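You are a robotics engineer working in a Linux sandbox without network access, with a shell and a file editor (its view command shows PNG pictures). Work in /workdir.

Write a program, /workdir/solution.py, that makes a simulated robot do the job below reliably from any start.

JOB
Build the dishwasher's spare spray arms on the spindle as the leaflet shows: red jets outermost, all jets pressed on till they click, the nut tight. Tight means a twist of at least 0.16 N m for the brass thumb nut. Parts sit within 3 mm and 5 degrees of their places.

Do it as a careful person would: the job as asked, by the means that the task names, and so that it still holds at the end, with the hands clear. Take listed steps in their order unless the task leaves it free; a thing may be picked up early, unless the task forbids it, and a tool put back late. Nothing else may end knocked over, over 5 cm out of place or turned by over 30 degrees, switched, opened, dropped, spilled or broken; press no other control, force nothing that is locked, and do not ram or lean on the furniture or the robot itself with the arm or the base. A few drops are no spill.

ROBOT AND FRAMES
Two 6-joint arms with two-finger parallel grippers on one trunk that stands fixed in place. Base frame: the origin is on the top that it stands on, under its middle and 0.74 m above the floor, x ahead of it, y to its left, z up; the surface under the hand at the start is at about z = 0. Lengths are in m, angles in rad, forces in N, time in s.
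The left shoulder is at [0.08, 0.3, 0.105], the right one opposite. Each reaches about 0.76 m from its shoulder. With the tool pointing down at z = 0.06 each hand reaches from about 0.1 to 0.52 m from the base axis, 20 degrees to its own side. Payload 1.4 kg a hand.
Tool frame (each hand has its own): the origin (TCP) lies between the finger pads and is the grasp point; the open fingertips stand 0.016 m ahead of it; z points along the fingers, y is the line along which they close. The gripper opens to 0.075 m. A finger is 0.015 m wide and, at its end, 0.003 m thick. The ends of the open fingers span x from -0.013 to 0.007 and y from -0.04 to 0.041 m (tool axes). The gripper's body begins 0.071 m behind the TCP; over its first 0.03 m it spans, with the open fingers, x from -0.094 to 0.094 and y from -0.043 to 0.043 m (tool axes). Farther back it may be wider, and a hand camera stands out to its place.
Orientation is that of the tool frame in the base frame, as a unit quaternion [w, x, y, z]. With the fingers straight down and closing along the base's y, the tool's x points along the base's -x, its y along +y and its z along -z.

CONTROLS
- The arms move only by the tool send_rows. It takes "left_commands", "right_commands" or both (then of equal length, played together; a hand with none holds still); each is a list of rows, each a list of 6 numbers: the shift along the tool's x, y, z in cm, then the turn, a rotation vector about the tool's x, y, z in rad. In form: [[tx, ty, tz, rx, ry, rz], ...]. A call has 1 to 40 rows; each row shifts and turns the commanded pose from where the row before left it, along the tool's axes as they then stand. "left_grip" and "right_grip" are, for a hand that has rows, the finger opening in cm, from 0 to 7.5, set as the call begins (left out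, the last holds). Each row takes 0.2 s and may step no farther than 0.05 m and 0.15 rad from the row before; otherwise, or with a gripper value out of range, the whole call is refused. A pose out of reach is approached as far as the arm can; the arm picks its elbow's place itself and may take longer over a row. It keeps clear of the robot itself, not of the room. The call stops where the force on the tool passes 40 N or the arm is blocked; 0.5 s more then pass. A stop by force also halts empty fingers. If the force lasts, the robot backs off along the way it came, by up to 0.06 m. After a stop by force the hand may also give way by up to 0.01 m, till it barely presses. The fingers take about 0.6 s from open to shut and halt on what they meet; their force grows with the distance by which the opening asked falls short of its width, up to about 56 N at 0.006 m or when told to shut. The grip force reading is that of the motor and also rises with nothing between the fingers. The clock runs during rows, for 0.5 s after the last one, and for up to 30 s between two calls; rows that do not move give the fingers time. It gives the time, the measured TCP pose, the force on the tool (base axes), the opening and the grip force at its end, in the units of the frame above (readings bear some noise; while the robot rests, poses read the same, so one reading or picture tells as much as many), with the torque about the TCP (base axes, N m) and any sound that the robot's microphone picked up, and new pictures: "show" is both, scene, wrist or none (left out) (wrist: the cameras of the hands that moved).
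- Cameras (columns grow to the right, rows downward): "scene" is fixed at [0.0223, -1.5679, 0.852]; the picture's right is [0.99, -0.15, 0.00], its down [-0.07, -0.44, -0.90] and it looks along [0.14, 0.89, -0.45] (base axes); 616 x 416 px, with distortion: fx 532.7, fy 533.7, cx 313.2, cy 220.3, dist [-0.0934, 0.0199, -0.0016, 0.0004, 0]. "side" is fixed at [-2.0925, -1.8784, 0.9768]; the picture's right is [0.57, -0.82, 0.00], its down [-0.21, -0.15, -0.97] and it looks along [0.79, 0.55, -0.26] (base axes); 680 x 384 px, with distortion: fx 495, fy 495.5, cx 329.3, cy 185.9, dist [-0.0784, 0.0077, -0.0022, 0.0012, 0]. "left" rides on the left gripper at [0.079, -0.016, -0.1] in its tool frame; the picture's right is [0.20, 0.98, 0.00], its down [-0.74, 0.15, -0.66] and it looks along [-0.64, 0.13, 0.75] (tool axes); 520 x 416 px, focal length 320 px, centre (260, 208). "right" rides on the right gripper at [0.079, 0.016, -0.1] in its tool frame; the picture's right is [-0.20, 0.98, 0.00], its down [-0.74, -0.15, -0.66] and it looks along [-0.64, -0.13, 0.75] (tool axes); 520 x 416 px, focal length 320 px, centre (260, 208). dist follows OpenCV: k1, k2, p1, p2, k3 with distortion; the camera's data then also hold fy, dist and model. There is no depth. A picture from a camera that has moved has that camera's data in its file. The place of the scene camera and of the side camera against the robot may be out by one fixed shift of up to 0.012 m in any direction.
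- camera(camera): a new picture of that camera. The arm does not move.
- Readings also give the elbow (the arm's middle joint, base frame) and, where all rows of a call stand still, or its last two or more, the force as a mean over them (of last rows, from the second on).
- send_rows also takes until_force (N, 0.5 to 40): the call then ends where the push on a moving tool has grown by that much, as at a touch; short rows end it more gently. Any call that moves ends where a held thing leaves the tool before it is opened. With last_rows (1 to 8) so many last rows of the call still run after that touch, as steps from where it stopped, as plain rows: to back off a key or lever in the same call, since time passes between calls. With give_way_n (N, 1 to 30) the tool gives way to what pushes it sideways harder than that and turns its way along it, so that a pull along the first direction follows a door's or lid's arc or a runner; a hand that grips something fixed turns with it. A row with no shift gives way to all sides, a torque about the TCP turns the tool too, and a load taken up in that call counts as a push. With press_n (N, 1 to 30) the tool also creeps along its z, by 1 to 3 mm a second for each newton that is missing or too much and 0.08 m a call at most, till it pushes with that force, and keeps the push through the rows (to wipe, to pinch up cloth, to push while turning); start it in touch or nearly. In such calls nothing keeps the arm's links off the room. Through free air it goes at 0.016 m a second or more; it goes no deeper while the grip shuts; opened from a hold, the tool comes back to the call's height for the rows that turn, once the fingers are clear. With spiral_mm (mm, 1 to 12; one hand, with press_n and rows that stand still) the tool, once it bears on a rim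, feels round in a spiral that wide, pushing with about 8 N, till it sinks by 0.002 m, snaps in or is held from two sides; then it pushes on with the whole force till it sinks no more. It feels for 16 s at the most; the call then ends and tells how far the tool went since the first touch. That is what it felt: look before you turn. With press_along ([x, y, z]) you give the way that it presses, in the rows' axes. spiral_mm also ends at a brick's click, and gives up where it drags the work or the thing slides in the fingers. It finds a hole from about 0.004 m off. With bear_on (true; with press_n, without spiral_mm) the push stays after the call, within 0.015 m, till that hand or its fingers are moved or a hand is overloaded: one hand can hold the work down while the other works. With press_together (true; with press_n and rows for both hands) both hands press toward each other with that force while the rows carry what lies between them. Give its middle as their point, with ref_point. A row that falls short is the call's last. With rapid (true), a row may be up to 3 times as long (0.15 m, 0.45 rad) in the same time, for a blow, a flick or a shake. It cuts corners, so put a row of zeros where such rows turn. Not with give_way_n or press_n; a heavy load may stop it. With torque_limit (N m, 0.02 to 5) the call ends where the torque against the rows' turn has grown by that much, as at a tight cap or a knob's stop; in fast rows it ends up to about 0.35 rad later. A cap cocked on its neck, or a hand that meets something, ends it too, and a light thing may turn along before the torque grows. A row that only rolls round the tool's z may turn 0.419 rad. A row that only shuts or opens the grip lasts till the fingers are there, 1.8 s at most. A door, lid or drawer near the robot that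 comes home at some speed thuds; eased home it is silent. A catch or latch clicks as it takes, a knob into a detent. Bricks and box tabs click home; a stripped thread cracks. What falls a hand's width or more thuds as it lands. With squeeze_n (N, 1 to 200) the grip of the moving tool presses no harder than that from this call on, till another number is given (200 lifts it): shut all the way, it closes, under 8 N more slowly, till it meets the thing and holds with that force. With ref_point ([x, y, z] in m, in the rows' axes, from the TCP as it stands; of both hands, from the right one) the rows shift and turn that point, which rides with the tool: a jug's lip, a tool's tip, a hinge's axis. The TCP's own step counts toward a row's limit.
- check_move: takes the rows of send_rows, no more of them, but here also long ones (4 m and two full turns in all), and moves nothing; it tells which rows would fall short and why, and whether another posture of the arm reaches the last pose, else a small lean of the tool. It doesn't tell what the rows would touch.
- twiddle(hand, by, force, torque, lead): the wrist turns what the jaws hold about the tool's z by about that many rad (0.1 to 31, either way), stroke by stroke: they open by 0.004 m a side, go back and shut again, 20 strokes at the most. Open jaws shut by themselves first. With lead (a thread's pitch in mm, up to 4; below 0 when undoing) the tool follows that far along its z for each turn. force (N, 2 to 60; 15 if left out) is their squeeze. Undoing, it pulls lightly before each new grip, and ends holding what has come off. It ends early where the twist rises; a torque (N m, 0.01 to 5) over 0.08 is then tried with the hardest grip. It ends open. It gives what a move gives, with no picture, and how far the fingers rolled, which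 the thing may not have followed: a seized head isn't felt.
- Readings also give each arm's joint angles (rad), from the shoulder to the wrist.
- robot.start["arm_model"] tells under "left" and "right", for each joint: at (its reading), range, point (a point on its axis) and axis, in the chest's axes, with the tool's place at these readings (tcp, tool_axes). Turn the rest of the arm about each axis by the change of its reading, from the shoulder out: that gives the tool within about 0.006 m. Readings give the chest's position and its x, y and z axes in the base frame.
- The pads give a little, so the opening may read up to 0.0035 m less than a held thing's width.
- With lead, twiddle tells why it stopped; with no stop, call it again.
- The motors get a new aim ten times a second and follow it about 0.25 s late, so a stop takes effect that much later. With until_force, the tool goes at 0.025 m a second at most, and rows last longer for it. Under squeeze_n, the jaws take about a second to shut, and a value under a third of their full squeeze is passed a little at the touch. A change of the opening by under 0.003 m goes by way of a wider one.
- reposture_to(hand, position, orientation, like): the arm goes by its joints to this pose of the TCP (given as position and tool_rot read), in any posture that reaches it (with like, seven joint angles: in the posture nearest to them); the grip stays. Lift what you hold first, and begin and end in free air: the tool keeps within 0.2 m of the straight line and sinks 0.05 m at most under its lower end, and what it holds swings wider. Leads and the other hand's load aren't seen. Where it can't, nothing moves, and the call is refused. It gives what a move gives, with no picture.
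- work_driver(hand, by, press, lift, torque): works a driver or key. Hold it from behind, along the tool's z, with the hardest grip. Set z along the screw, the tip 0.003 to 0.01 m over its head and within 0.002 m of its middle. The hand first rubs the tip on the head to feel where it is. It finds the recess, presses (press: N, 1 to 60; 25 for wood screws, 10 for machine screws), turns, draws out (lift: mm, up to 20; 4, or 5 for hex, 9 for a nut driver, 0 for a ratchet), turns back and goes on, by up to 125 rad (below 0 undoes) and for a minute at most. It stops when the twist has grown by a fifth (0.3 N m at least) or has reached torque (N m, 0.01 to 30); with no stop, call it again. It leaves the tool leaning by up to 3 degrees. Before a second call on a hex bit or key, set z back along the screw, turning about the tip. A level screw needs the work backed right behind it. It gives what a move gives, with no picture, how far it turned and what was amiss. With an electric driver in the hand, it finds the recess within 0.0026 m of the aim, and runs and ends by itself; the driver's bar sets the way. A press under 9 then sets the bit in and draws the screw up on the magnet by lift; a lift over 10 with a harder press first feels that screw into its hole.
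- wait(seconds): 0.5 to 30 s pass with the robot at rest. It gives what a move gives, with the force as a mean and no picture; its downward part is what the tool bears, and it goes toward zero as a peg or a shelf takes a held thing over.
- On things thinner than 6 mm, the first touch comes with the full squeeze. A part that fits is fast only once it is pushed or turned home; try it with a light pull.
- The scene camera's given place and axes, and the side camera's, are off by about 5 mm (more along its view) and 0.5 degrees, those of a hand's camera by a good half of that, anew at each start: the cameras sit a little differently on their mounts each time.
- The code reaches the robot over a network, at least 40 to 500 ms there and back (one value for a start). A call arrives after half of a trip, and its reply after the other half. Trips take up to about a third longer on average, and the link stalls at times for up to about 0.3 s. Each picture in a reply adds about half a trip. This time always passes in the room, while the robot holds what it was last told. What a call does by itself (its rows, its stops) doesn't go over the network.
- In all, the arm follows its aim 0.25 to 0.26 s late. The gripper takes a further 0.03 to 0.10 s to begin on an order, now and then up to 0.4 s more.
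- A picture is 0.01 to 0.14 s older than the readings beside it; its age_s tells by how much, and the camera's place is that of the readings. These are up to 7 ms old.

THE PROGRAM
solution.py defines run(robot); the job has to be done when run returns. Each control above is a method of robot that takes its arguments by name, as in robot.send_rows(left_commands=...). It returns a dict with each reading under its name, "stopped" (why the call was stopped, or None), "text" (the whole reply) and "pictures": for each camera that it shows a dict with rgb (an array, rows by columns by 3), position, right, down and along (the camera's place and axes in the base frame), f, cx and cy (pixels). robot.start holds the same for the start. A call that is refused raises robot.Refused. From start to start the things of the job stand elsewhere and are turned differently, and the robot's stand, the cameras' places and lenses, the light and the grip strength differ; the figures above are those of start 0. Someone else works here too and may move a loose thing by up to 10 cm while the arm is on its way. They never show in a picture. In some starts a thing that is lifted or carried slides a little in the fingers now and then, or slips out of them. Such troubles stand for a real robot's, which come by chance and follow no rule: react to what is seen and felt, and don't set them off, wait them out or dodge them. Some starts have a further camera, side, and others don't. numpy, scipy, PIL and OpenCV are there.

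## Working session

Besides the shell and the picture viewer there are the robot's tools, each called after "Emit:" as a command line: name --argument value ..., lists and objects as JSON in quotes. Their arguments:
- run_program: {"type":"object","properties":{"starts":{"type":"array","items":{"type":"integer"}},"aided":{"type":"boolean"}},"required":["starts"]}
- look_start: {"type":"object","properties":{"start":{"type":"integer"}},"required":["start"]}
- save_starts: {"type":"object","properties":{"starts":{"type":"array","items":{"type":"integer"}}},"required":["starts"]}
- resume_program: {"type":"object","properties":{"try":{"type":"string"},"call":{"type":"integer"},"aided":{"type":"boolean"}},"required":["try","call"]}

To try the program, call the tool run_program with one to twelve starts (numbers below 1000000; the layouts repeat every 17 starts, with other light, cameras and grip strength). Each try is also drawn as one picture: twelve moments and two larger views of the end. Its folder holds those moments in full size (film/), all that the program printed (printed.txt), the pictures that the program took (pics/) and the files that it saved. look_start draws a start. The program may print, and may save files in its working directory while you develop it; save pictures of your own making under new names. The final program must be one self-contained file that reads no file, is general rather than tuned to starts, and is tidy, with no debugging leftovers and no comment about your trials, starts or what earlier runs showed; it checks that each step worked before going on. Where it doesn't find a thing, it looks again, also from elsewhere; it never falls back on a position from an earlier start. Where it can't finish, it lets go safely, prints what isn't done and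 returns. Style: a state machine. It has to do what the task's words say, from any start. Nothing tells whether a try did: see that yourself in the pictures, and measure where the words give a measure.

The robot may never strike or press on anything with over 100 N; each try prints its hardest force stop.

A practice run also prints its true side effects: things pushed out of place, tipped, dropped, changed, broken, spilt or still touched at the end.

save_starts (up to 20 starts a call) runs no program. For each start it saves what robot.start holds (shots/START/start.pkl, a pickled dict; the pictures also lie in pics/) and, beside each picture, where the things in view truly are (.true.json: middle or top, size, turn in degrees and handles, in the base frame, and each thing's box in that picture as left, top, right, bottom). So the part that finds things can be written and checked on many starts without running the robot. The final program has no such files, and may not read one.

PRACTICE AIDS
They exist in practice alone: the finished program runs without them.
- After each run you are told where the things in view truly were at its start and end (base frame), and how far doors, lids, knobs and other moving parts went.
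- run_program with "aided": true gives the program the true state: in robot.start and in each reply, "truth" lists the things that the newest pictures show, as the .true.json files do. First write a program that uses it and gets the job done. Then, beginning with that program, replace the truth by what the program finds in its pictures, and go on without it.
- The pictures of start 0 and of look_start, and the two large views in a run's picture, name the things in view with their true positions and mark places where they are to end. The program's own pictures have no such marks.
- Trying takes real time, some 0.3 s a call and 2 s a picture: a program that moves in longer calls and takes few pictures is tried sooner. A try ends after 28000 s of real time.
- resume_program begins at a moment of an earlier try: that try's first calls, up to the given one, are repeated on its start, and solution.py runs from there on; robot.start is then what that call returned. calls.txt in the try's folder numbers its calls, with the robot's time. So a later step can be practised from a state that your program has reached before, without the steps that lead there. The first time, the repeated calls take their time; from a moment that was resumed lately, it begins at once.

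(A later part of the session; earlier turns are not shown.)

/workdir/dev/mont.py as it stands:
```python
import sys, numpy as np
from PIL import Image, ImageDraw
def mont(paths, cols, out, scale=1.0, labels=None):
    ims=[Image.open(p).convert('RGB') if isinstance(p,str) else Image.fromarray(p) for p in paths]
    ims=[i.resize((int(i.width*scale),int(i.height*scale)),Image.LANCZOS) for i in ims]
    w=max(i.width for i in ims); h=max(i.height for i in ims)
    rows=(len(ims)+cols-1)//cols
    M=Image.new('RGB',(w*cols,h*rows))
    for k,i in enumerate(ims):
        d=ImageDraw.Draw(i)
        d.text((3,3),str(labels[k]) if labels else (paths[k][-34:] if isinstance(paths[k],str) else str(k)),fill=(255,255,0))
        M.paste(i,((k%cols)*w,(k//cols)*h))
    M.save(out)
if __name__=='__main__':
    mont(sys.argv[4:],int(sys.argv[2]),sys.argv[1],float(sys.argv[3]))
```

```bash
cd /workdir; cat runs/010_start9/printed.txt | head -30;  python3 - <<'E'
import sys,glob,pickle; sys.path.insert(0,'dev')
from mont import mont
import numpy as np
L=[l for l in pickle.load(open('runs/010_start9/log.pkl','rb')) if l[4].get('pictures')]
ims=[l[4]['pictures'][l[1]]['rgb'][::-1,::-1].copy() for l in L]
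mont(ims,3,'pics/m1.png',1.25,[f'{i} {l[0]}' for i,l in enumerate(L)])
E
```

```text
0.030 [ 301.2 -218.6   35.7] [  0.4  14.    9.7 -10.9   8.9   8.4] [0.0, -0.03, 2.63] [0.01, 0.07, 0.03] None 0.0 38.1
0.020 [ 302.1 -218.4   26.1] [  0.3  14.   12.  -11.2   8.4   8.2] [0.09, -0.32, 2.76] [0.0, 0.09, 0.05] None 0.0 38.8
0.010 [ 300.4 -218.8   18.9] [ -0.2  20.   16.2 -27.7   8.    7.8] [0.77, 0.4, 6.3] [-0.01, 0.04, 0.04] None 0.0 38.5
-0.000 [ 300.5 -218.8   18.7] [ -0.1  37.8  38.1 -67.5   8.    7.9] [2.44, 0.24, 14.69] [-0.06, 0.0, 0.07] None 0.0 39.0
-0.010 [ 300.6 -218.8   18.5] [   0.    57.2   58.6 -107.4    8.     8. ] [1.66, 0.35, 21.8] [-0.05, 0.04, 0.06] None 0.0 38.2
-0.020 [ 298.5 -219.5   17.1] [   0.4   84.3   65.  -140.9    8.     8.3] [0.64, -0.53, 28.54] [-0.09, -0.02, 0.05] None 0.0 38.9
-0.030 [ 297.8 -219.3   14.9] [  -0.5   98.3   82.3 -180.5    8.2    5.5] [0.9, -0.36, 34.35] [-0.08, -0.06, 0.02] None 0.0 38.3
-0.040 [ 300.5 -215.9   19. ] [  -1.8  135.6  104.  -219.1   21.3    4. ] [-0.59, -0.97, 40.41] [0.07, 0.0, 0.0] stopped in row 4 (right hand): the force on the tool passed its limit at 42 N (the readings are from after the stop); the commanded pose is now the measured one 0.0 0.1
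clock: 17.9
left_position: [0.3981, 0.2944, 0.117]
left_tool_rot: [-0.004, -0.001, 1.0, -0.005]
left_contact_force: [0.6, 0.0, 0.5]
left_mean force: [0.04, -0.67, 0.08]
left_wrist_torque: [0.02, -0.02, 0.01]
left_width: 0.0746
left_gripper_force: 0.1
left_joint angles: [0.01, 0.44, 0.0, 1.321, 1.389, 1.56, 0.012]
left_elbow: [0.1904, 0.3016, 0.344]
right_position: [0.3005, -0.2159, 0.019]
right_tool_rot: [0.007, -0.003, 1.0, 0.013]
right_contact_force: [-1.6, -0.3, 0.7]
right_mean force: [-0.59, -0.97, 40.41]
right_wrist_torque: [0.07, 0.0, 0.0]
right_width: 0.0
right_gripper_force: 0.1
right_joint angles: [0.276, 0.162, 0.0, 2.08, 0.878, 1.55, 0.271]
right_elbow: [0.1182, -0.2819, 0.3682]
right joints allow a turn about the tool's z of: [1.745, -2.443]
chest position: [-0.0001, -0.0, 0.1048]
chest axes: [[1.0, 0.0, 0.0], [0.0, 1.0, 0.0], [0.0, 0.0, 1.0]]Traceback (most recent call last):
  File "<stdin>", line 4, in <module>
FileNotFoundError: [Errno 2] No such file or directory: 'runs/010_start9/log.pkl'
```

View /workdir/pics/m1.png

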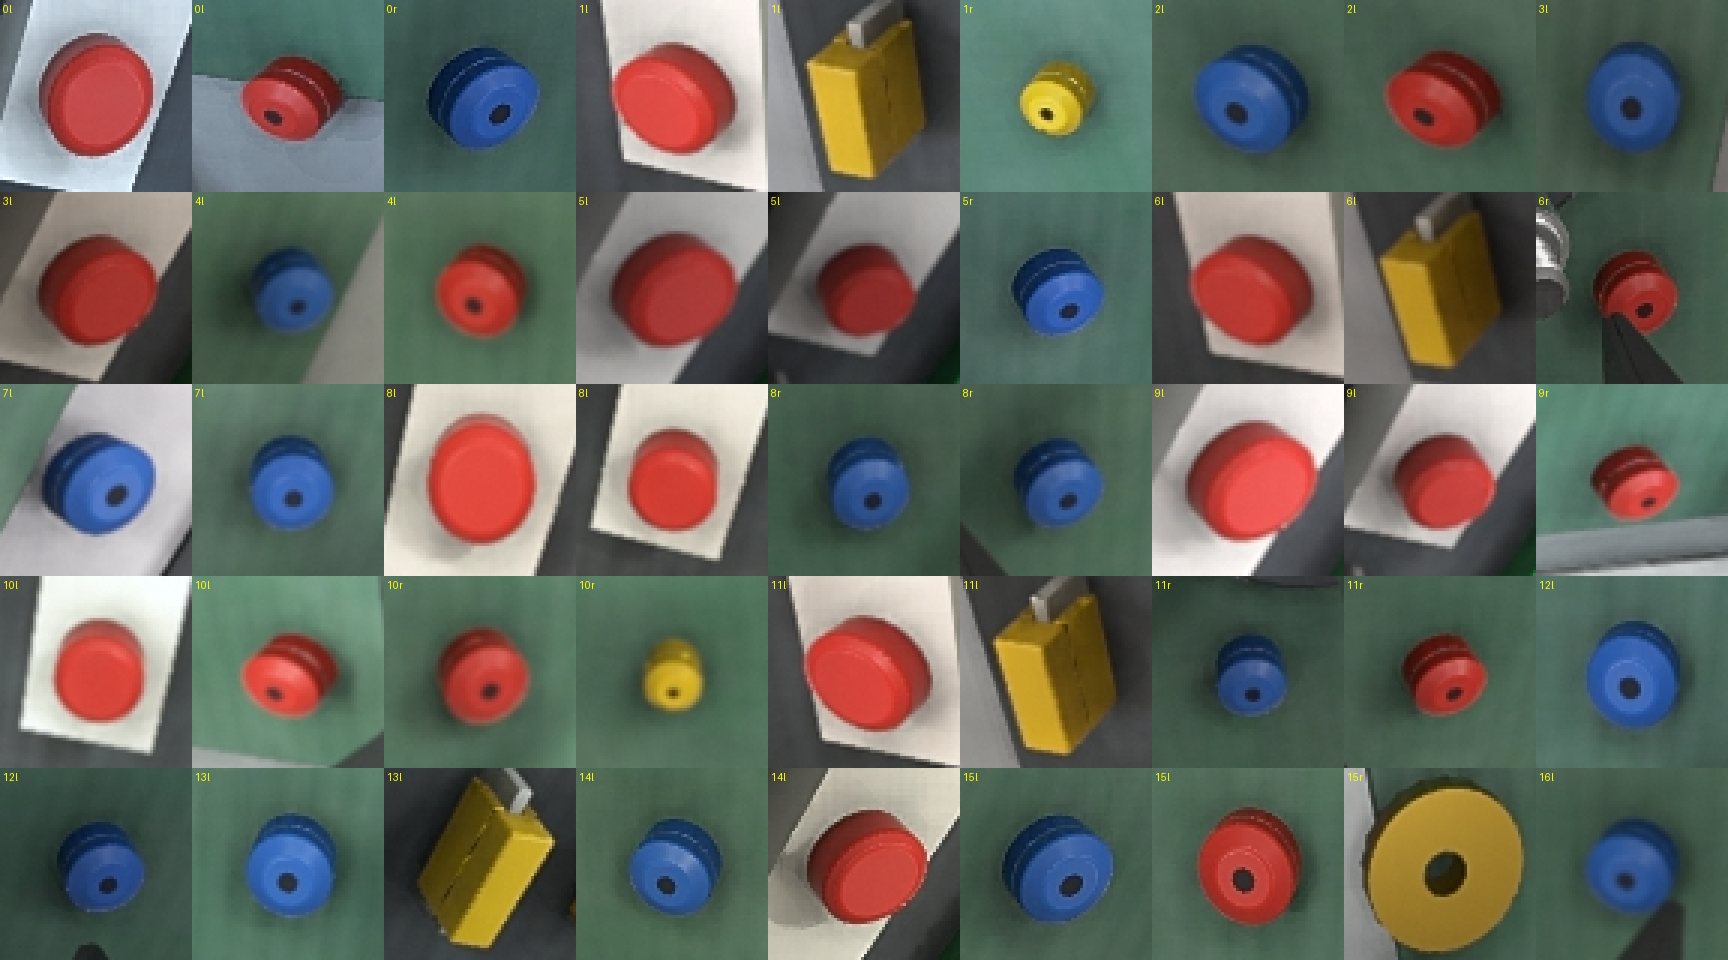

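```bash
cd /workdir && ls && cat dev/lib0.py && ls runs
```

```text
dev
pics
runs
shots
solution.py
start0
import numpy as np, pickle, time
from scipy.spatial.transform import Rotation as Rot
def q2R(q): return Rot.from_quat([q[1],q[2],q[3],q[0]]).as_matrix()
def R2q(R):
    q=Rot.from_matrix(R).as_quat(); return [float(q[3]),float(q[0]),float(q[1]),float(q[2])]
DOWN=np.diag([-1.,1.,-1.])
def Rz(a): return Rot.from_rotvec([0,0,a]).as_matrix()
def Ry(a): return Rot.from_rotvec([0,a,0]).as_matrix()
def Rx(a): return Rot.from_rotvec([a,0,0]).as_matrix()
def rv(R): return Rot.from_matrix(R).as_rotvec()
LOG=[]
class Hand:
    def __init__(s,robot,side):
        s.r=robot; s.side=side; s.upd(robot.start); s.cp=s.p.copy(); s.cR=s.R.copy()
    def upd(s,d):
        s.d=d; s.p=np.array(d[s.side+'_position']); s.R=q2R(d[s.side+'_tool_rot']); s.q=np.array(d[s.side+'_joint angles'])
        s.F=np.array(d[s.side+'_contact_force']); s.w=d[s.side+'_width']
    def rows(s,p,R,step=0.04,astep=0.12):
        n=int(max(1,np.ceil(np.linalg.norm(p-s.cp)/step),np.ceil(np.linalg.norm(rv(s.cR.T@R))/astep)))
        w=rv(s.cR.T@R)/n; dp=(p-s.cp)/n; out=[]; Rc=s.cR.copy()
        for i in range(n):
            out.append([float(x) for x in list(100*Rc.T@dp)+list(w)]); Rc=Rc@Rot.from_rotvec(w).as_matrix()
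        return out
    def go(s,p,R=None,grip=None,step=0.04,hold=0,tag='',**kw):
        p=np.array(p,float); R=s.cR if R is None else R
        rows=s.rows(p,R,step)+[[0]*6]*hold
        a={s.side+'_commands':rows}
        if grip is not None: a[s.side+'_grip']=grip
        d=s.r.send_rows(**a,**kw); s.upd(d); s.cp=p; s.cR=R
        print(f"{tag} {s.side} t={d['clock']} cmd {np.round(p,4)} err mm {np.round(1000*(s.p-p),1)} rot deg {np.round(np.degrees(rv(s.R@R.T)),2)} F {s.F} T {d[s.side+'_wrist_torque']} w {s.w} stop {d['stopped']} q {s.q}")
        LOG.append((tag,s.side,p,R,d))
        return d
def dump(name='log.pkl'): pickle.dump(LOG,open(name,'wb'))
class Kin:
    def __init__(s,model,chest):
        idx=[0,1,3,4,5,6]; s.idx=idx
        s.q0=np.array(model['at'])[idx]; s.lim=np.array(model['range'])[idx]
        s.pt=np.array(model['point'])[idx]+chest; s.ax=np.array(model['axis'],float)[idx]; s.ax/=np.linalg.norm(s.ax,axis=1)[:,None]
        s.p0=np.array(model['tcp'])+chest; U,_,V=np.linalg.svd(np.array(model['tool_axes']).T); s.R0=U@V
    def fk(s,q,jac=False):
        R=np.eye(3); t=np.zeros(3); A=[];P=[]
        Rs=Rot.from_rotvec(s.ax*(q-s.q0)[:,None]).as_matrix()
        for i in range(6):
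            A.append(R@s.ax[i]); P.append(R@s.pt[i]+t)
            t=t+R@(s.pt[i]-Rs[i]@s.pt[i]); R=R@Rs[i]
        p=R@s.p0+t; Rt=R@s.R0
        if not jac: return p,Rt
        A=np.array(A);P=np.array(P)
        return p,Rt,np.vstack([np.cross(A,p-P).T,A.T]),P
    def ik(s,p,R,q=None):
        q=s.q0.copy() if q is None else q.copy()
        for it in range(60):
            pp,RR,J,_=s.fk(q,True); e=np.r_[p-pp,0.3*rv(R@RR.T)]; J=J*np.array([1,1,1,.3,.3,.3])[:,None]
            if np.linalg.norm(e)<1e-5: break
            dq=J.T@np.linalg.solve(J@J.T+1e-5*np.eye(6),e); dq*=min(1,0.4/np.abs(dq).max()); q+=dq
        m=np.minimum(q-s.lim[:,0],s.lim[:,1]-q).min()
        return q,(m if np.linalg.norm(e)<1e-3 else -1)
def kin(start,side): return Kin(start['arm_model'][side],np.array(start['chest position']))
def repo(s,p,R,tag=''):
    p=np.array(p,float)
    try: d=s.r.reposture_to(hand=s.side,position=[float(x) for x in p],orientation=R2q(R))
    except s.r.Refused as e:
        print('refused',p,e); return None
    s.upd(d); s.cp=p; s.cR=R
    print(f"{tag} repo {s.side} t={d['clock']} cmd {np.round(p,4)} err mm {np.round(1000*(s.p-p),1)} rot deg {np.round(np.degrees(rv(s.R@R.T)),2)} F {s.F} stop {d['stopped']} q {s.q}")
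    LOG.append((tag,s.side,p,R,d)); return d
Hand.repo=repo
def cam(s,tag=''):
    d=s.r.camera(camera=s.side); LOG.append((tag,s.side,s.cp,s.cR,d)); return d
Hand.cam=cam
def camtool(start,side):
    pic=start['pictures'][side]; R=q2R(start[side+'_tool_rot']); p=np.array(start[side+'_position'])
    Rc=np.array([pic['right'],pic['down'],pic['along']]).T
    return R.T@(pic['position']-p), R.T@Rc
def aim(start,side,target,dist,elev,az,pix=(260,90)):
    """tool pose so that target is seen at pixel pix from dist, elevation elev (rad), tool heading az"""
    c,Rc=camtool(start,side); ray=Rc@np.array([(pix[0]-260)/320,(pix[1]-208)/320,1.]); ray/=np.linalg.norm(ray)
    a0=np.arctan2(-ray[0],ray[2]); tilt=(np.pi/2-elev)-a0
    R=Rz(az)@Ry(-tilt)@DOWN
    return np.array(target)-R@(c+dist*ray),R
002_start1
003_start9
004_start9
005_start9
006_start9
007_start16
007_start4
007_start9
008_start16
008_start9
009_start16
009_start9
010_start9
```

```bash
cd /workdir && cat dev/cal1.py dev/cal2.py dev/mont.py; ls shots/0 shots/0/pics; cat shots/0/pics/*left*.true.json | head -80
```

```text
import sys; sys.path.insert(0,'dev')
from lib0 import *
import cv2
from scipy import ndimage as ndi
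from scipy.optimize import least_squares
np.set_printoptions(precision=2,suppress=True,linewidth=200)
def blobs(pic):
    rgb=pic['rgb']; Rc=np.array([pic['right'],pic['down'],pic['along']])
    f=rgb.astype(np.float32)+4; r,g,b=f[...,0],f[...,1],f[...,2]
    out=[]
    for name,m,ch,D in (('wash jet',(b>1.3*g)&(b>1.8*r),b,.018),('drive jet',(r>1.6*g)&(r>1.6*b),r,.018),('rinse jet',(g>1.8*b)&(r>g*1.0)&(r<1.6*g),r,.014)):
        m=ndi.binary_fill_holes(ndi.binary_closing(m,iterations=1))
        n,lab,st,cen=cv2.connectedComponentsWithStats(m.astype(np.uint8))
        for i in range(1,n):
            x,y,w,h,a=st[i]
            if a<80 or x<2 or y<2 or x+w>518 or y+h>414: continue
            ray=Rc.T@np.r_[(cen[i]-[260,208])/320,1]
            if ray[2]>-0.3: continue
            Z=(0.011-pic['position'][2])/ray[2]; ex=(D*320/Z)**2*np.linalg.norm(ray)
            if not 0.6<a/ex<1.5: continue
            X=Rc@(Z*ray+[0,0,0.008]); pr=X[:2]/X[2]*320+[260,208]
            s=D*0.22*320/Z/2.8
            dog=cv2.GaussianBlur(ch,(0,0),s*1.8+.5)-cv2.GaussianBlur(ch,(0,0),s)
            yy,xx=np.mgrid[:416,:520]; vv=np.where(np.hypot(xx-pr[0],yy-pr[1])<0.22*np.sqrt(a),dog,-99); k=np.unravel_index(vv.argmax(),vv.shape)
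            w3=dog[k[0]-1:k[0]+2,k[1]-1:k[1]+2]
            if w3.max()>w3[1,1] or w3[1,1]<0.06*ch[k]: continue
            c=np.array([k[1]+0.5*(w3[1,0]-w3[1,2])/(w3[1,0]+w3[1,2]-2*w3[1,1]),k[0]+0.5*(w3[0,1]-w3[2,1])/(w3[0,1]+w3[2,1]-2*w3[1,1])])
            out.append((name,c))
    return out
if __name__=='__main__':
  for run in sys.argv[1:]:
    s=int(run.split('start')[1]); st=pickle.load(open(f'shots/{s}/start.pkl','rb'))
    L=pickle.load(open(run+'/log.pkl','rb')); T={}
    for l in L:
        for t in l[4].get('truth',[]):
            if 'jet' in t['name'] and t['tilt']==0: T[(t['name'],)+tuple(t['centre'][:2])]=t
    T=list(T.values()); P=np.array([t['centre'][:2]+[t['foot_top_z'][1]] for t in T])
    obs=[(l[1],{k:v for k,v in l[4].items() if k!='pictures'},blobs(l[4]['pictures'][l[1]]),l[2],l[3]) for l in L if l[0]=='cal']
    print(run,len(T),sum(len(o[2]) for o in obs))
    pickle.dump((st,P,[t['name'] for t in T],obs),open(run+'/obs.pkl','wb'))
import sys; sys.path.insert(0,'dev')
from lib0 import *
from scipy.optimize import least_squares
np.set_printoptions(precision=2,suppress=True,linewidth=250)
def gravity(K,q):
    p,R,J,P=K.fk(q,True); A=J[3:].T
    com=[(P[1]+P[2])/2,(P[2]+P[3])/2,P[3]*0.3+P[4]*0.7,P[5],p-0.1*R[:,2]]; m=[1.2,0.7,0.45,0.4,0.9]
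    return np.array([sum(m[k]*A[j]@np.cross(com[k]-P[j],[0,0,-9.81]) for k in range(max(j-1,0),5)) for j in range(6)])
def skew(a): return np.array([[0,-a[2],a[1]],[a[2],0,-a[0]],[-a[1],a[0],0]])
def fkv(K,Q):
    R=np.broadcast_to(np.eye(3),(len(Q),3,3)); t=np.zeros((len(Q),3))
    for i in range(6):
        S=skew(K.ax[i]); a=(Q[:,i]-K.q0[i])[:,None,None]; Ri=np.eye(3)+np.sin(a)*S+(1-np.cos(a))*(S@S)
        t=t+np.einsum('nij,nj->ni',R,K.pt[i]-Ri@K.pt[i]); R=R@Ri
    return R@K.p0+t,R@K.R0
N=54
for run in sys.argv[2:]:
    st,P,names,obs=pickle.load(open(run+'/obs.pkl','rb'))
    for side in ('left','right'):
        K=kin(st,side); c,Rc=camtool(st,side)
        Q=[];G=[];E=[];UV=[];NM=[];V=[]
        for v,(s,d,o,cp,cR) in enumerate(obs):
            if s!=side or not o: continue
            q0=np.array(d[side+'_joint angles'])[K.idx]
            q,_=K.ik(np.array(d[side+'_position']),q2R(d[side+'_tool_rot']),q0); qc,_=K.ik(cp,cR,q0)
            for n,uv in o: Q.append(q);G.append(gravity(K,q));E.append(qc-q);UV.append(uv);NM.append([n!=m for m in names]);V.append(v)
        Q,G,E,UV,NM,V=map(np.array,(Q,G,E,UV,NM,V))
        def proj(x,model,PP):
            dq=x[:6]+0*Q
            if 'g' in model: dq+=x[12:18]*G*0.1
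            if 'b' in model: dq+=x[18:24]*np.tanh(G/0.05)*0.2
            if 's' in model: dq+=x[24:30]*(Q-K.q0)*0.3
            if 'e' in model: dq+=x[36:42]*np.tanh(E/0.005)*0.2
            if 'E' in model: dq+=x[36:42]*E/0.015*0.2
            if 'k' in model: dq+=x[49]*G*0.1*np.array([0,1,1,0,0,0])+x[50]*G*0.3*np.array([0,0,0,1,1,1])
            p,R=fkv(K,Q+dq)
            if 'p' in model: p=p+x[30:33]
            if 'w' in model: W=Rot.from_rotvec(x[33:36]*0.3).as_matrix(); p=(p-K.pt[0])@W.T+K.pt[0]+x[30:33]; R=W@R
            if 't' in model: p=p+R@x[42:45]*0.3; R=R@Rot.from_rotvec(x[45:48]).as_matrix()
            X=np.einsum('nkj,nji->nki',PP-(p+R@(c+x[6:9]*0.2))[:,None],R@Rc@Rot.from_rotvec(x[9:12]*0.2).as_matrix())
            return X[...,:2]/X[...,2:]*319.7*(1+(0.2*x[48] if 'f' in model else 0))+[259.5,207.5]
        x=np.zeros(N)
        for gate in (90,50,25,12,8):
            D=np.linalg.norm(proj(x,'pe',P[None])-UV[:,None],axis=2)+1e3*NM; J=D.argmin(1); ok=D.min(1)<gate
            res=lambda x,model: np.r_[(proj(x,model,P[J][:,None])[:,0]-UV)[ok].ravel(),x/0.04*0.5]
            x=least_squares(res,x,args=('pe',),loss='soft_l1',f_scale=gate/8,max_nfev=30).x
        print(run,side,len(Q),ok.sum(),'raw',np.median(np.abs(res(np.zeros(N),'')[:-N])))
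        for model in sys.argv[1].split(','):
            r=least_squares(res,np.zeros(N),args=(model,),loss='soft_l1',max_nfev=60)
            x=r.x; e=np.abs(r.fun[:-N])
            print('  ',model.ljust(3),'cost %.0f med %.2f p90 %.2f'%(r.cost,np.median(e),np.percentile(e,90)),'off',np.degrees(x[:6]),'cam',x[6:9]*200,np.degrees(x[9:12]*0.2),np.degrees(x[12:18]*0.1) if 'g' in model else '',np.degrees(x[18:24]*0.2) if 'b' in model else '',x[24:30]*30 if 's' in model else '',np.r_[x[30:33]*1000,np.degrees(x[33:36]*0.3)] if 'w' in model or 'p' in model else '',np.degrees(x[36:42]*0.2) if 'e' in model.lower() else '',np.r_[x[42:45]*300,np.degrees(x[45:48])] if 't' in model else '',x[48]*20 if 'f' in model else '',np.degrees(x[49:51]*[.1,.3]) if 'k' in model else '')
print('G range',G.min(0),G.max(0))
import sys, numpy as np
from PIL import Image, ImageDraw
def mont(paths, cols, out, scale=1.0, labels=None):
    ims=[Image.open(p).convert('RGB') if isinstance(p,str) else Image.fromarray(p) for p in paths]
    ims=[i.resize((int(i.width*scale),int(i.height*scale)),Image.LANCZOS) for i in ims]
    w=max(i.width for i in ims); h=max(i.height for i in ims)
    rows=(len(ims)+cols-1)//cols
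    M=Image.new('RGB',(w*cols,h*rows))
    for k,i in enumerate(ims):
        d=ImageDraw.Draw(i)
        d.text((3,3),str(labels[k]) if labels else (paths[k][-34:] if isinstance(paths[k],str) else str(k)),fill=(255,255,0))
        M.paste(i,((k%cols)*w,(k//cols)*h))
    M.save(out)
if __name__=='__main__':
    mont(sys.argv[4:],int(sys.argv[2]),sys.argv[1],float(sys.argv[3]))
shots/0:
pics
start.pkl

shots/0/pics:
000_left.json
000_left.png
000_left.true.json
000_right.json
000_right.png
000_right.true.json
000_scene.json
000_scene.png
000_scene.true.json
000_side.json
000_side.png
000_side.true.json
{"time_s": 0.0, "things": [{"name": "slide ring", "centre": [0.399, 0.206, 0.008], "size": [0.034, 0.034, 0.009], "yaw": -128.0, "tilt": 0, "foot_top_z": [0.003, 0.012], "box": [92, 43, 151, 103]}, {"name": "wide wash arm", "centre": [0.215, 0.001, 0.016], "size": [0.304, 0.044, 0.026], "yaw": 159.0, "tilt": 0, "foot_top_z": [0.003, 0.029]}, {"name": "spacer bush", "centre": [0.489, -0.436, 0.008], "size": [0.026, 0.026, 0.016], "yaw": 86.0, "tilt": 0, "foot_top_z": [0.0, 0.016]}, {"name": "thin rinse arm", "centre": [0.17, -0.227, 0.013], "size": [0.264, 0.032, 0.02], "yaw": -94.0, "tilt": 0, "foot_top_z": [0.003, 0.023]}, {"name": "brass thumb nut", "centre": [0.356, -0.238, 0.011], "size": [0.032, 0.032, 0.015], "yaw": 13.0, "tilt": 0, "foot_top_z": [0.003, 0.018]}, {"name": "wash jet", "centre": [0.301, 0.184, 0.011], "size": [0.018, 0.018, 0.015], "yaw": 164.0, "tilt": 0, "foot_top_z": [0.003, 0.018]}, {"name": "wash jet", "centre": [0.439, 0.008, 0.011], "size": [0.018, 0.018, 0.015], "yaw": -169.0, "tilt": 0, "foot_top_z": [0.003, 0.018]}, {"name": "wash jet", "centre": [0.426, -0.176, 0.011], "size": [0.018, 0.018, 0.015], "yaw": 172.0, "tilt": 0, "foot_top_z": [0.003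, 0.018]}, {"name": "drive jet", "centre": [0.472, 0.143, 0.011], "size": [0.018, 0.018, 0.015], "yaw": 143.0, "tilt": 0, "foot_top_z": [0.003, 0.018], "box": [27, 146, 61, 174]}, {"name": "drive jet", "centre": [0.421, -0.125, 0.011], "size": [0.018, 0.018, 0.015], "yaw": -151.0, "tilt": 0, "foot_top_z": [0.003, 0.018]}, {"name": "rinse jet", "centre": [0.299, -0.452, 0.011], "size": [0.014, 0.014, 0.015], "yaw": 18.0, "tilt": 0, "foot_top_z": [0.003, 0.018]}, {"name": "rinse jet", "centre": [0.331, -0.417, 0.011], "size": [0.014, 0.014, 0.015], "yaw": 180.0, "tilt": 0, "foot_top_z": [0.003, 0.018]}, {"name": "rinse jet", "centre": [0.282, -0.39, 0.011], "size": [0.014, 0.014, 0.015], "yaw": -10.0, "tilt": 0, "foot_top_z": [0.003, 0.018]}, {"name": "rack tag", "centre": [0.424, 0.303, 0.02], "size": [0.01, 0.03, 0.025], "yaw": -90.0, "tilt": 0, "foot_top_z": [0.007, 0.032], "box": [256, 112, 279, 170]}, {"name": "push pin", "centre": [0.359, 0.335, 0.024], "size": [0.018, 0.018, 0.037], "yaw": -90.0, "tilt": 0, "foot_top_z": [0.005, 0.042], "box": [330, 33, 368, 75]}, {"name": "rack tag", "centre": [0.424, 0.345, 0.02], "size": [0.01, 0.03, 0.025], "yaw": -90.0, "tilt": 0, "foot_top_z": [0.007, 0.032], "box": [311, 122, 343, 179]}]}
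```

View /workdir/start0/pics/000_scene.png

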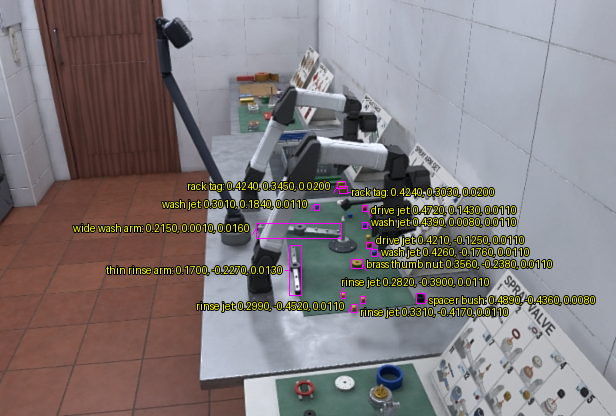

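```bash
cd /workdir && ls runs/004_start9/pics runs/006_start9/pics | head -120; python3 dev/mont.py pics/m1.png 2 1.5 runs/004_start9/pics/036_right.png runs/004_start9/pics/038_right.png runs/004_start9/pics/040_right.png start0/pics/000_right.png
```

```text
runs/004_start9/pics:
000_left.json
000_left.png
000_right.json
000_right.png
000_scene.json
000_scene.png
000_side.json
000_side.png
002_left.json
002_left.png
004_left.json
004_left.png
006_left.json
006_left.png
009_left.json
009_left.png
011_left.json
011_left.png
013_left.json
013_left.png
015_left.json
015_left.png
018_left.json
018_left.png
020_left.json
020_left.png
022_right.json
022_right.png
024_right.json
024_right.png
027_right.json
027_right.png
029_right.json
029_right.png
031_right.json
031_right.png
034_right.json
034_right.png
036_right.json
036_right.png
038_right.json
038_right.png
040_right.json
040_right.png

runs/006_start9/pics:
000_left.json
000_left.png
000_right.json
000_right.png
000_scene.json
000_scene.png
000_side.json
000_side.png
003_left.json
003_left.png
008_left.json
008_left.png
013_left.json
013_left.png
017_left.json
017_left.png
023_right.json
023_right.png
028_right.json
028_right.png
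035_right.json
035_right.png
```

View /workdir/pics/m1.png

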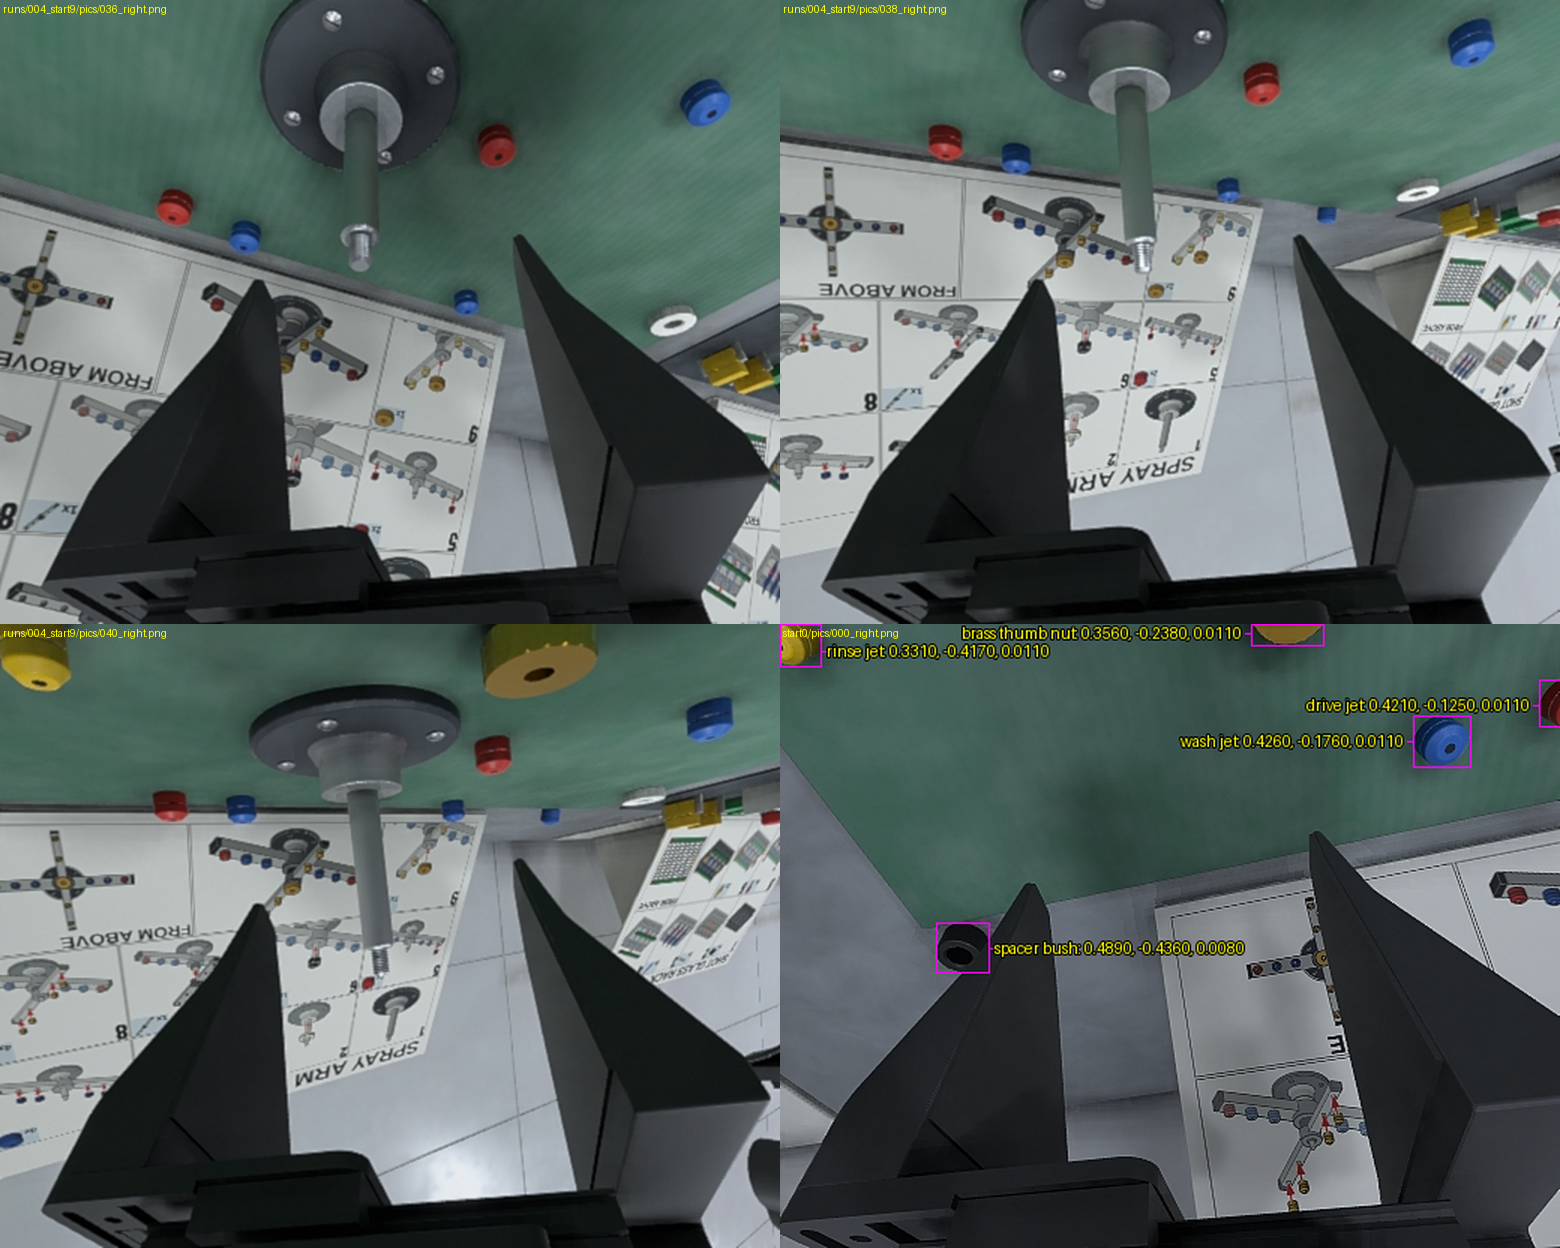

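```bash
cd /workdir && python3 dev/mont.py pics/m1.png 3 1.2 runs/006_start9/pics/003_left.png runs/006_start9/pics/008_left.png runs/006_start9/pics/013_left.png runs/006_start9/pics/017_left.png runs/006_start9/pics/023_right.png runs/006_start9/pics/028_right.png runs/006_start9/pics/035_right.png runs/006_start9/pics/000_left.png runs/006_start9/pics/000_right.png; ls pics; cat shots/9/pics/000_scene.true.json
```

```text
m1.png
m2.png
{"time_s": 0.0, "things": [{"name": "slide ring", "centre": [0.454, 0.255, 0.008], "size": [0.034, 0.034, 0.009], "yaw": 77.0, "tilt": 0, "foot_top_z": [0.003, 0.012], "box": [183, 159, 200, 173]}, {"name": "wide wash arm", "centre": [0.14, 0.075, 0.013], "size": [0.304, 0.044, 0.026], "yaw": -96.0, "tilt": 0, "foot_top_z": [0.0, 0.026], "box": [180, 284, 353, 316]}, {"name": "spacer bush", "centre": [0.503, -0.366, 0.011], "size": [0.026, 0.026, 0.016], "yaw": 35.0, "tilt": 0, "foot_top_z": [0.003, 0.019], "box": [455, 138, 468, 151]}, {"name": "thin rinse arm", "centre": [0.508, -0.31, 0.013], "size": [0.264, 0.032, 0.02], "yaw": -177.0, "tilt": 0, "foot_top_z": [0.003, 0.023], "box": [421, 104, 458, 190]}, {"name": "brass thumb nut", "centre": [0.297, -0.047, 0.011], "size": [0.032, 0.032, 0.015], "yaw": -104.0, "tilt": 0, "foot_top_z": [0.003, 0.018], "box": [322, 214, 339, 230]}, {"name": "wash jet", "centre": [0.317, 0.088, 0.011], "size": [0.018, 0.018, 0.015], "yaw": -45.0, "tilt": 0, "foot_top_z": [0.003, 0.018], "box": [258, 210, 268, 221]}, {"name": "wash jet", "centre": [0.505, 0.083, 0.011], "size": [0.018, 0.018, 0.015], "yaw": 117.0, "tilt": 0, "foot_top_z": [0.003, 0.018], "box": [265, 142, 274, 151]}, {"name": "wash jet", "centre": [0.527, 0.22, 0.01], "size": [0.018, 0.018, 0.015], "yaw": 12.0, "tilt": 18, "foot_top_z":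 [-0.001, 0.02], "box": [207, 137, 216, 145]}, {"name": "wash jet", "centre": [0.507, -0.084, 0.011], "size": [0.018, 0.018, 0.015], "yaw": -112.0, "tilt": 0, "foot_top_z": [0.003, 0.018], "box": [337, 140, 345, 149]}, {"name": "drive jet", "centre": [0.382, 0.014, 0.011], "size": [0.018, 0.018, 0.015], "yaw": 24.0, "tilt": 0, "foot_top_z": [0.003, 0.018], "box": [296, 184, 304, 193]}, {"name": "drive jet", "centre": [0.5, -0.126, 0.011], "size": [0.018, 0.018, 0.015], "yaw": 40.0, "tilt": 0, "foot_top_z": [0.003, 0.018], "box": [355, 142, 364, 151]}, {"name": "rinse jet", "centre": [0.367, -0.237, 0.011], "size": [0.014, 0.014, 0.015], "yaw": 134.0, "tilt": 0, "foot_top_z": [0.003, 0.018], "box": [414, 189, 422, 197]}, {"name": "rinse jet", "centre": [0.34, -0.171, 0.011], "size": [0.014, 0.014, 0.015], "yaw": -174.0, "tilt": 0, "foot_top_z": [0.003, 0.018], "box": [386, 199, 393, 208]}, {"name": "rinse jet", "centre": [0.231, -0.303, 0.011], "size": [0.014, 0.014, 0.015], "yaw": 158.0, "tilt": 0, "foot_top_z": [0.003, 0.018], "box": [459, 245, 468, 254]}, {"name": "rinse jet", "centre": [0.169, -0.264, 0.008], "size": [0.014, 0.014, 0.015], "yaw": -123.0, "tilt": 0, "foot_top_z": [0.0, 0.015], "box": [447, 276, 456, 285]}, {"name": "push pin", "centre": [0.409, 0.385, 0.024], "size": [0.018, 0.018, 0.037], "yaw": -90.0, "tilt": 0, "foot_top_z": [0.005, 0.042], "box": [119, 171, 131, 181]}]}
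```

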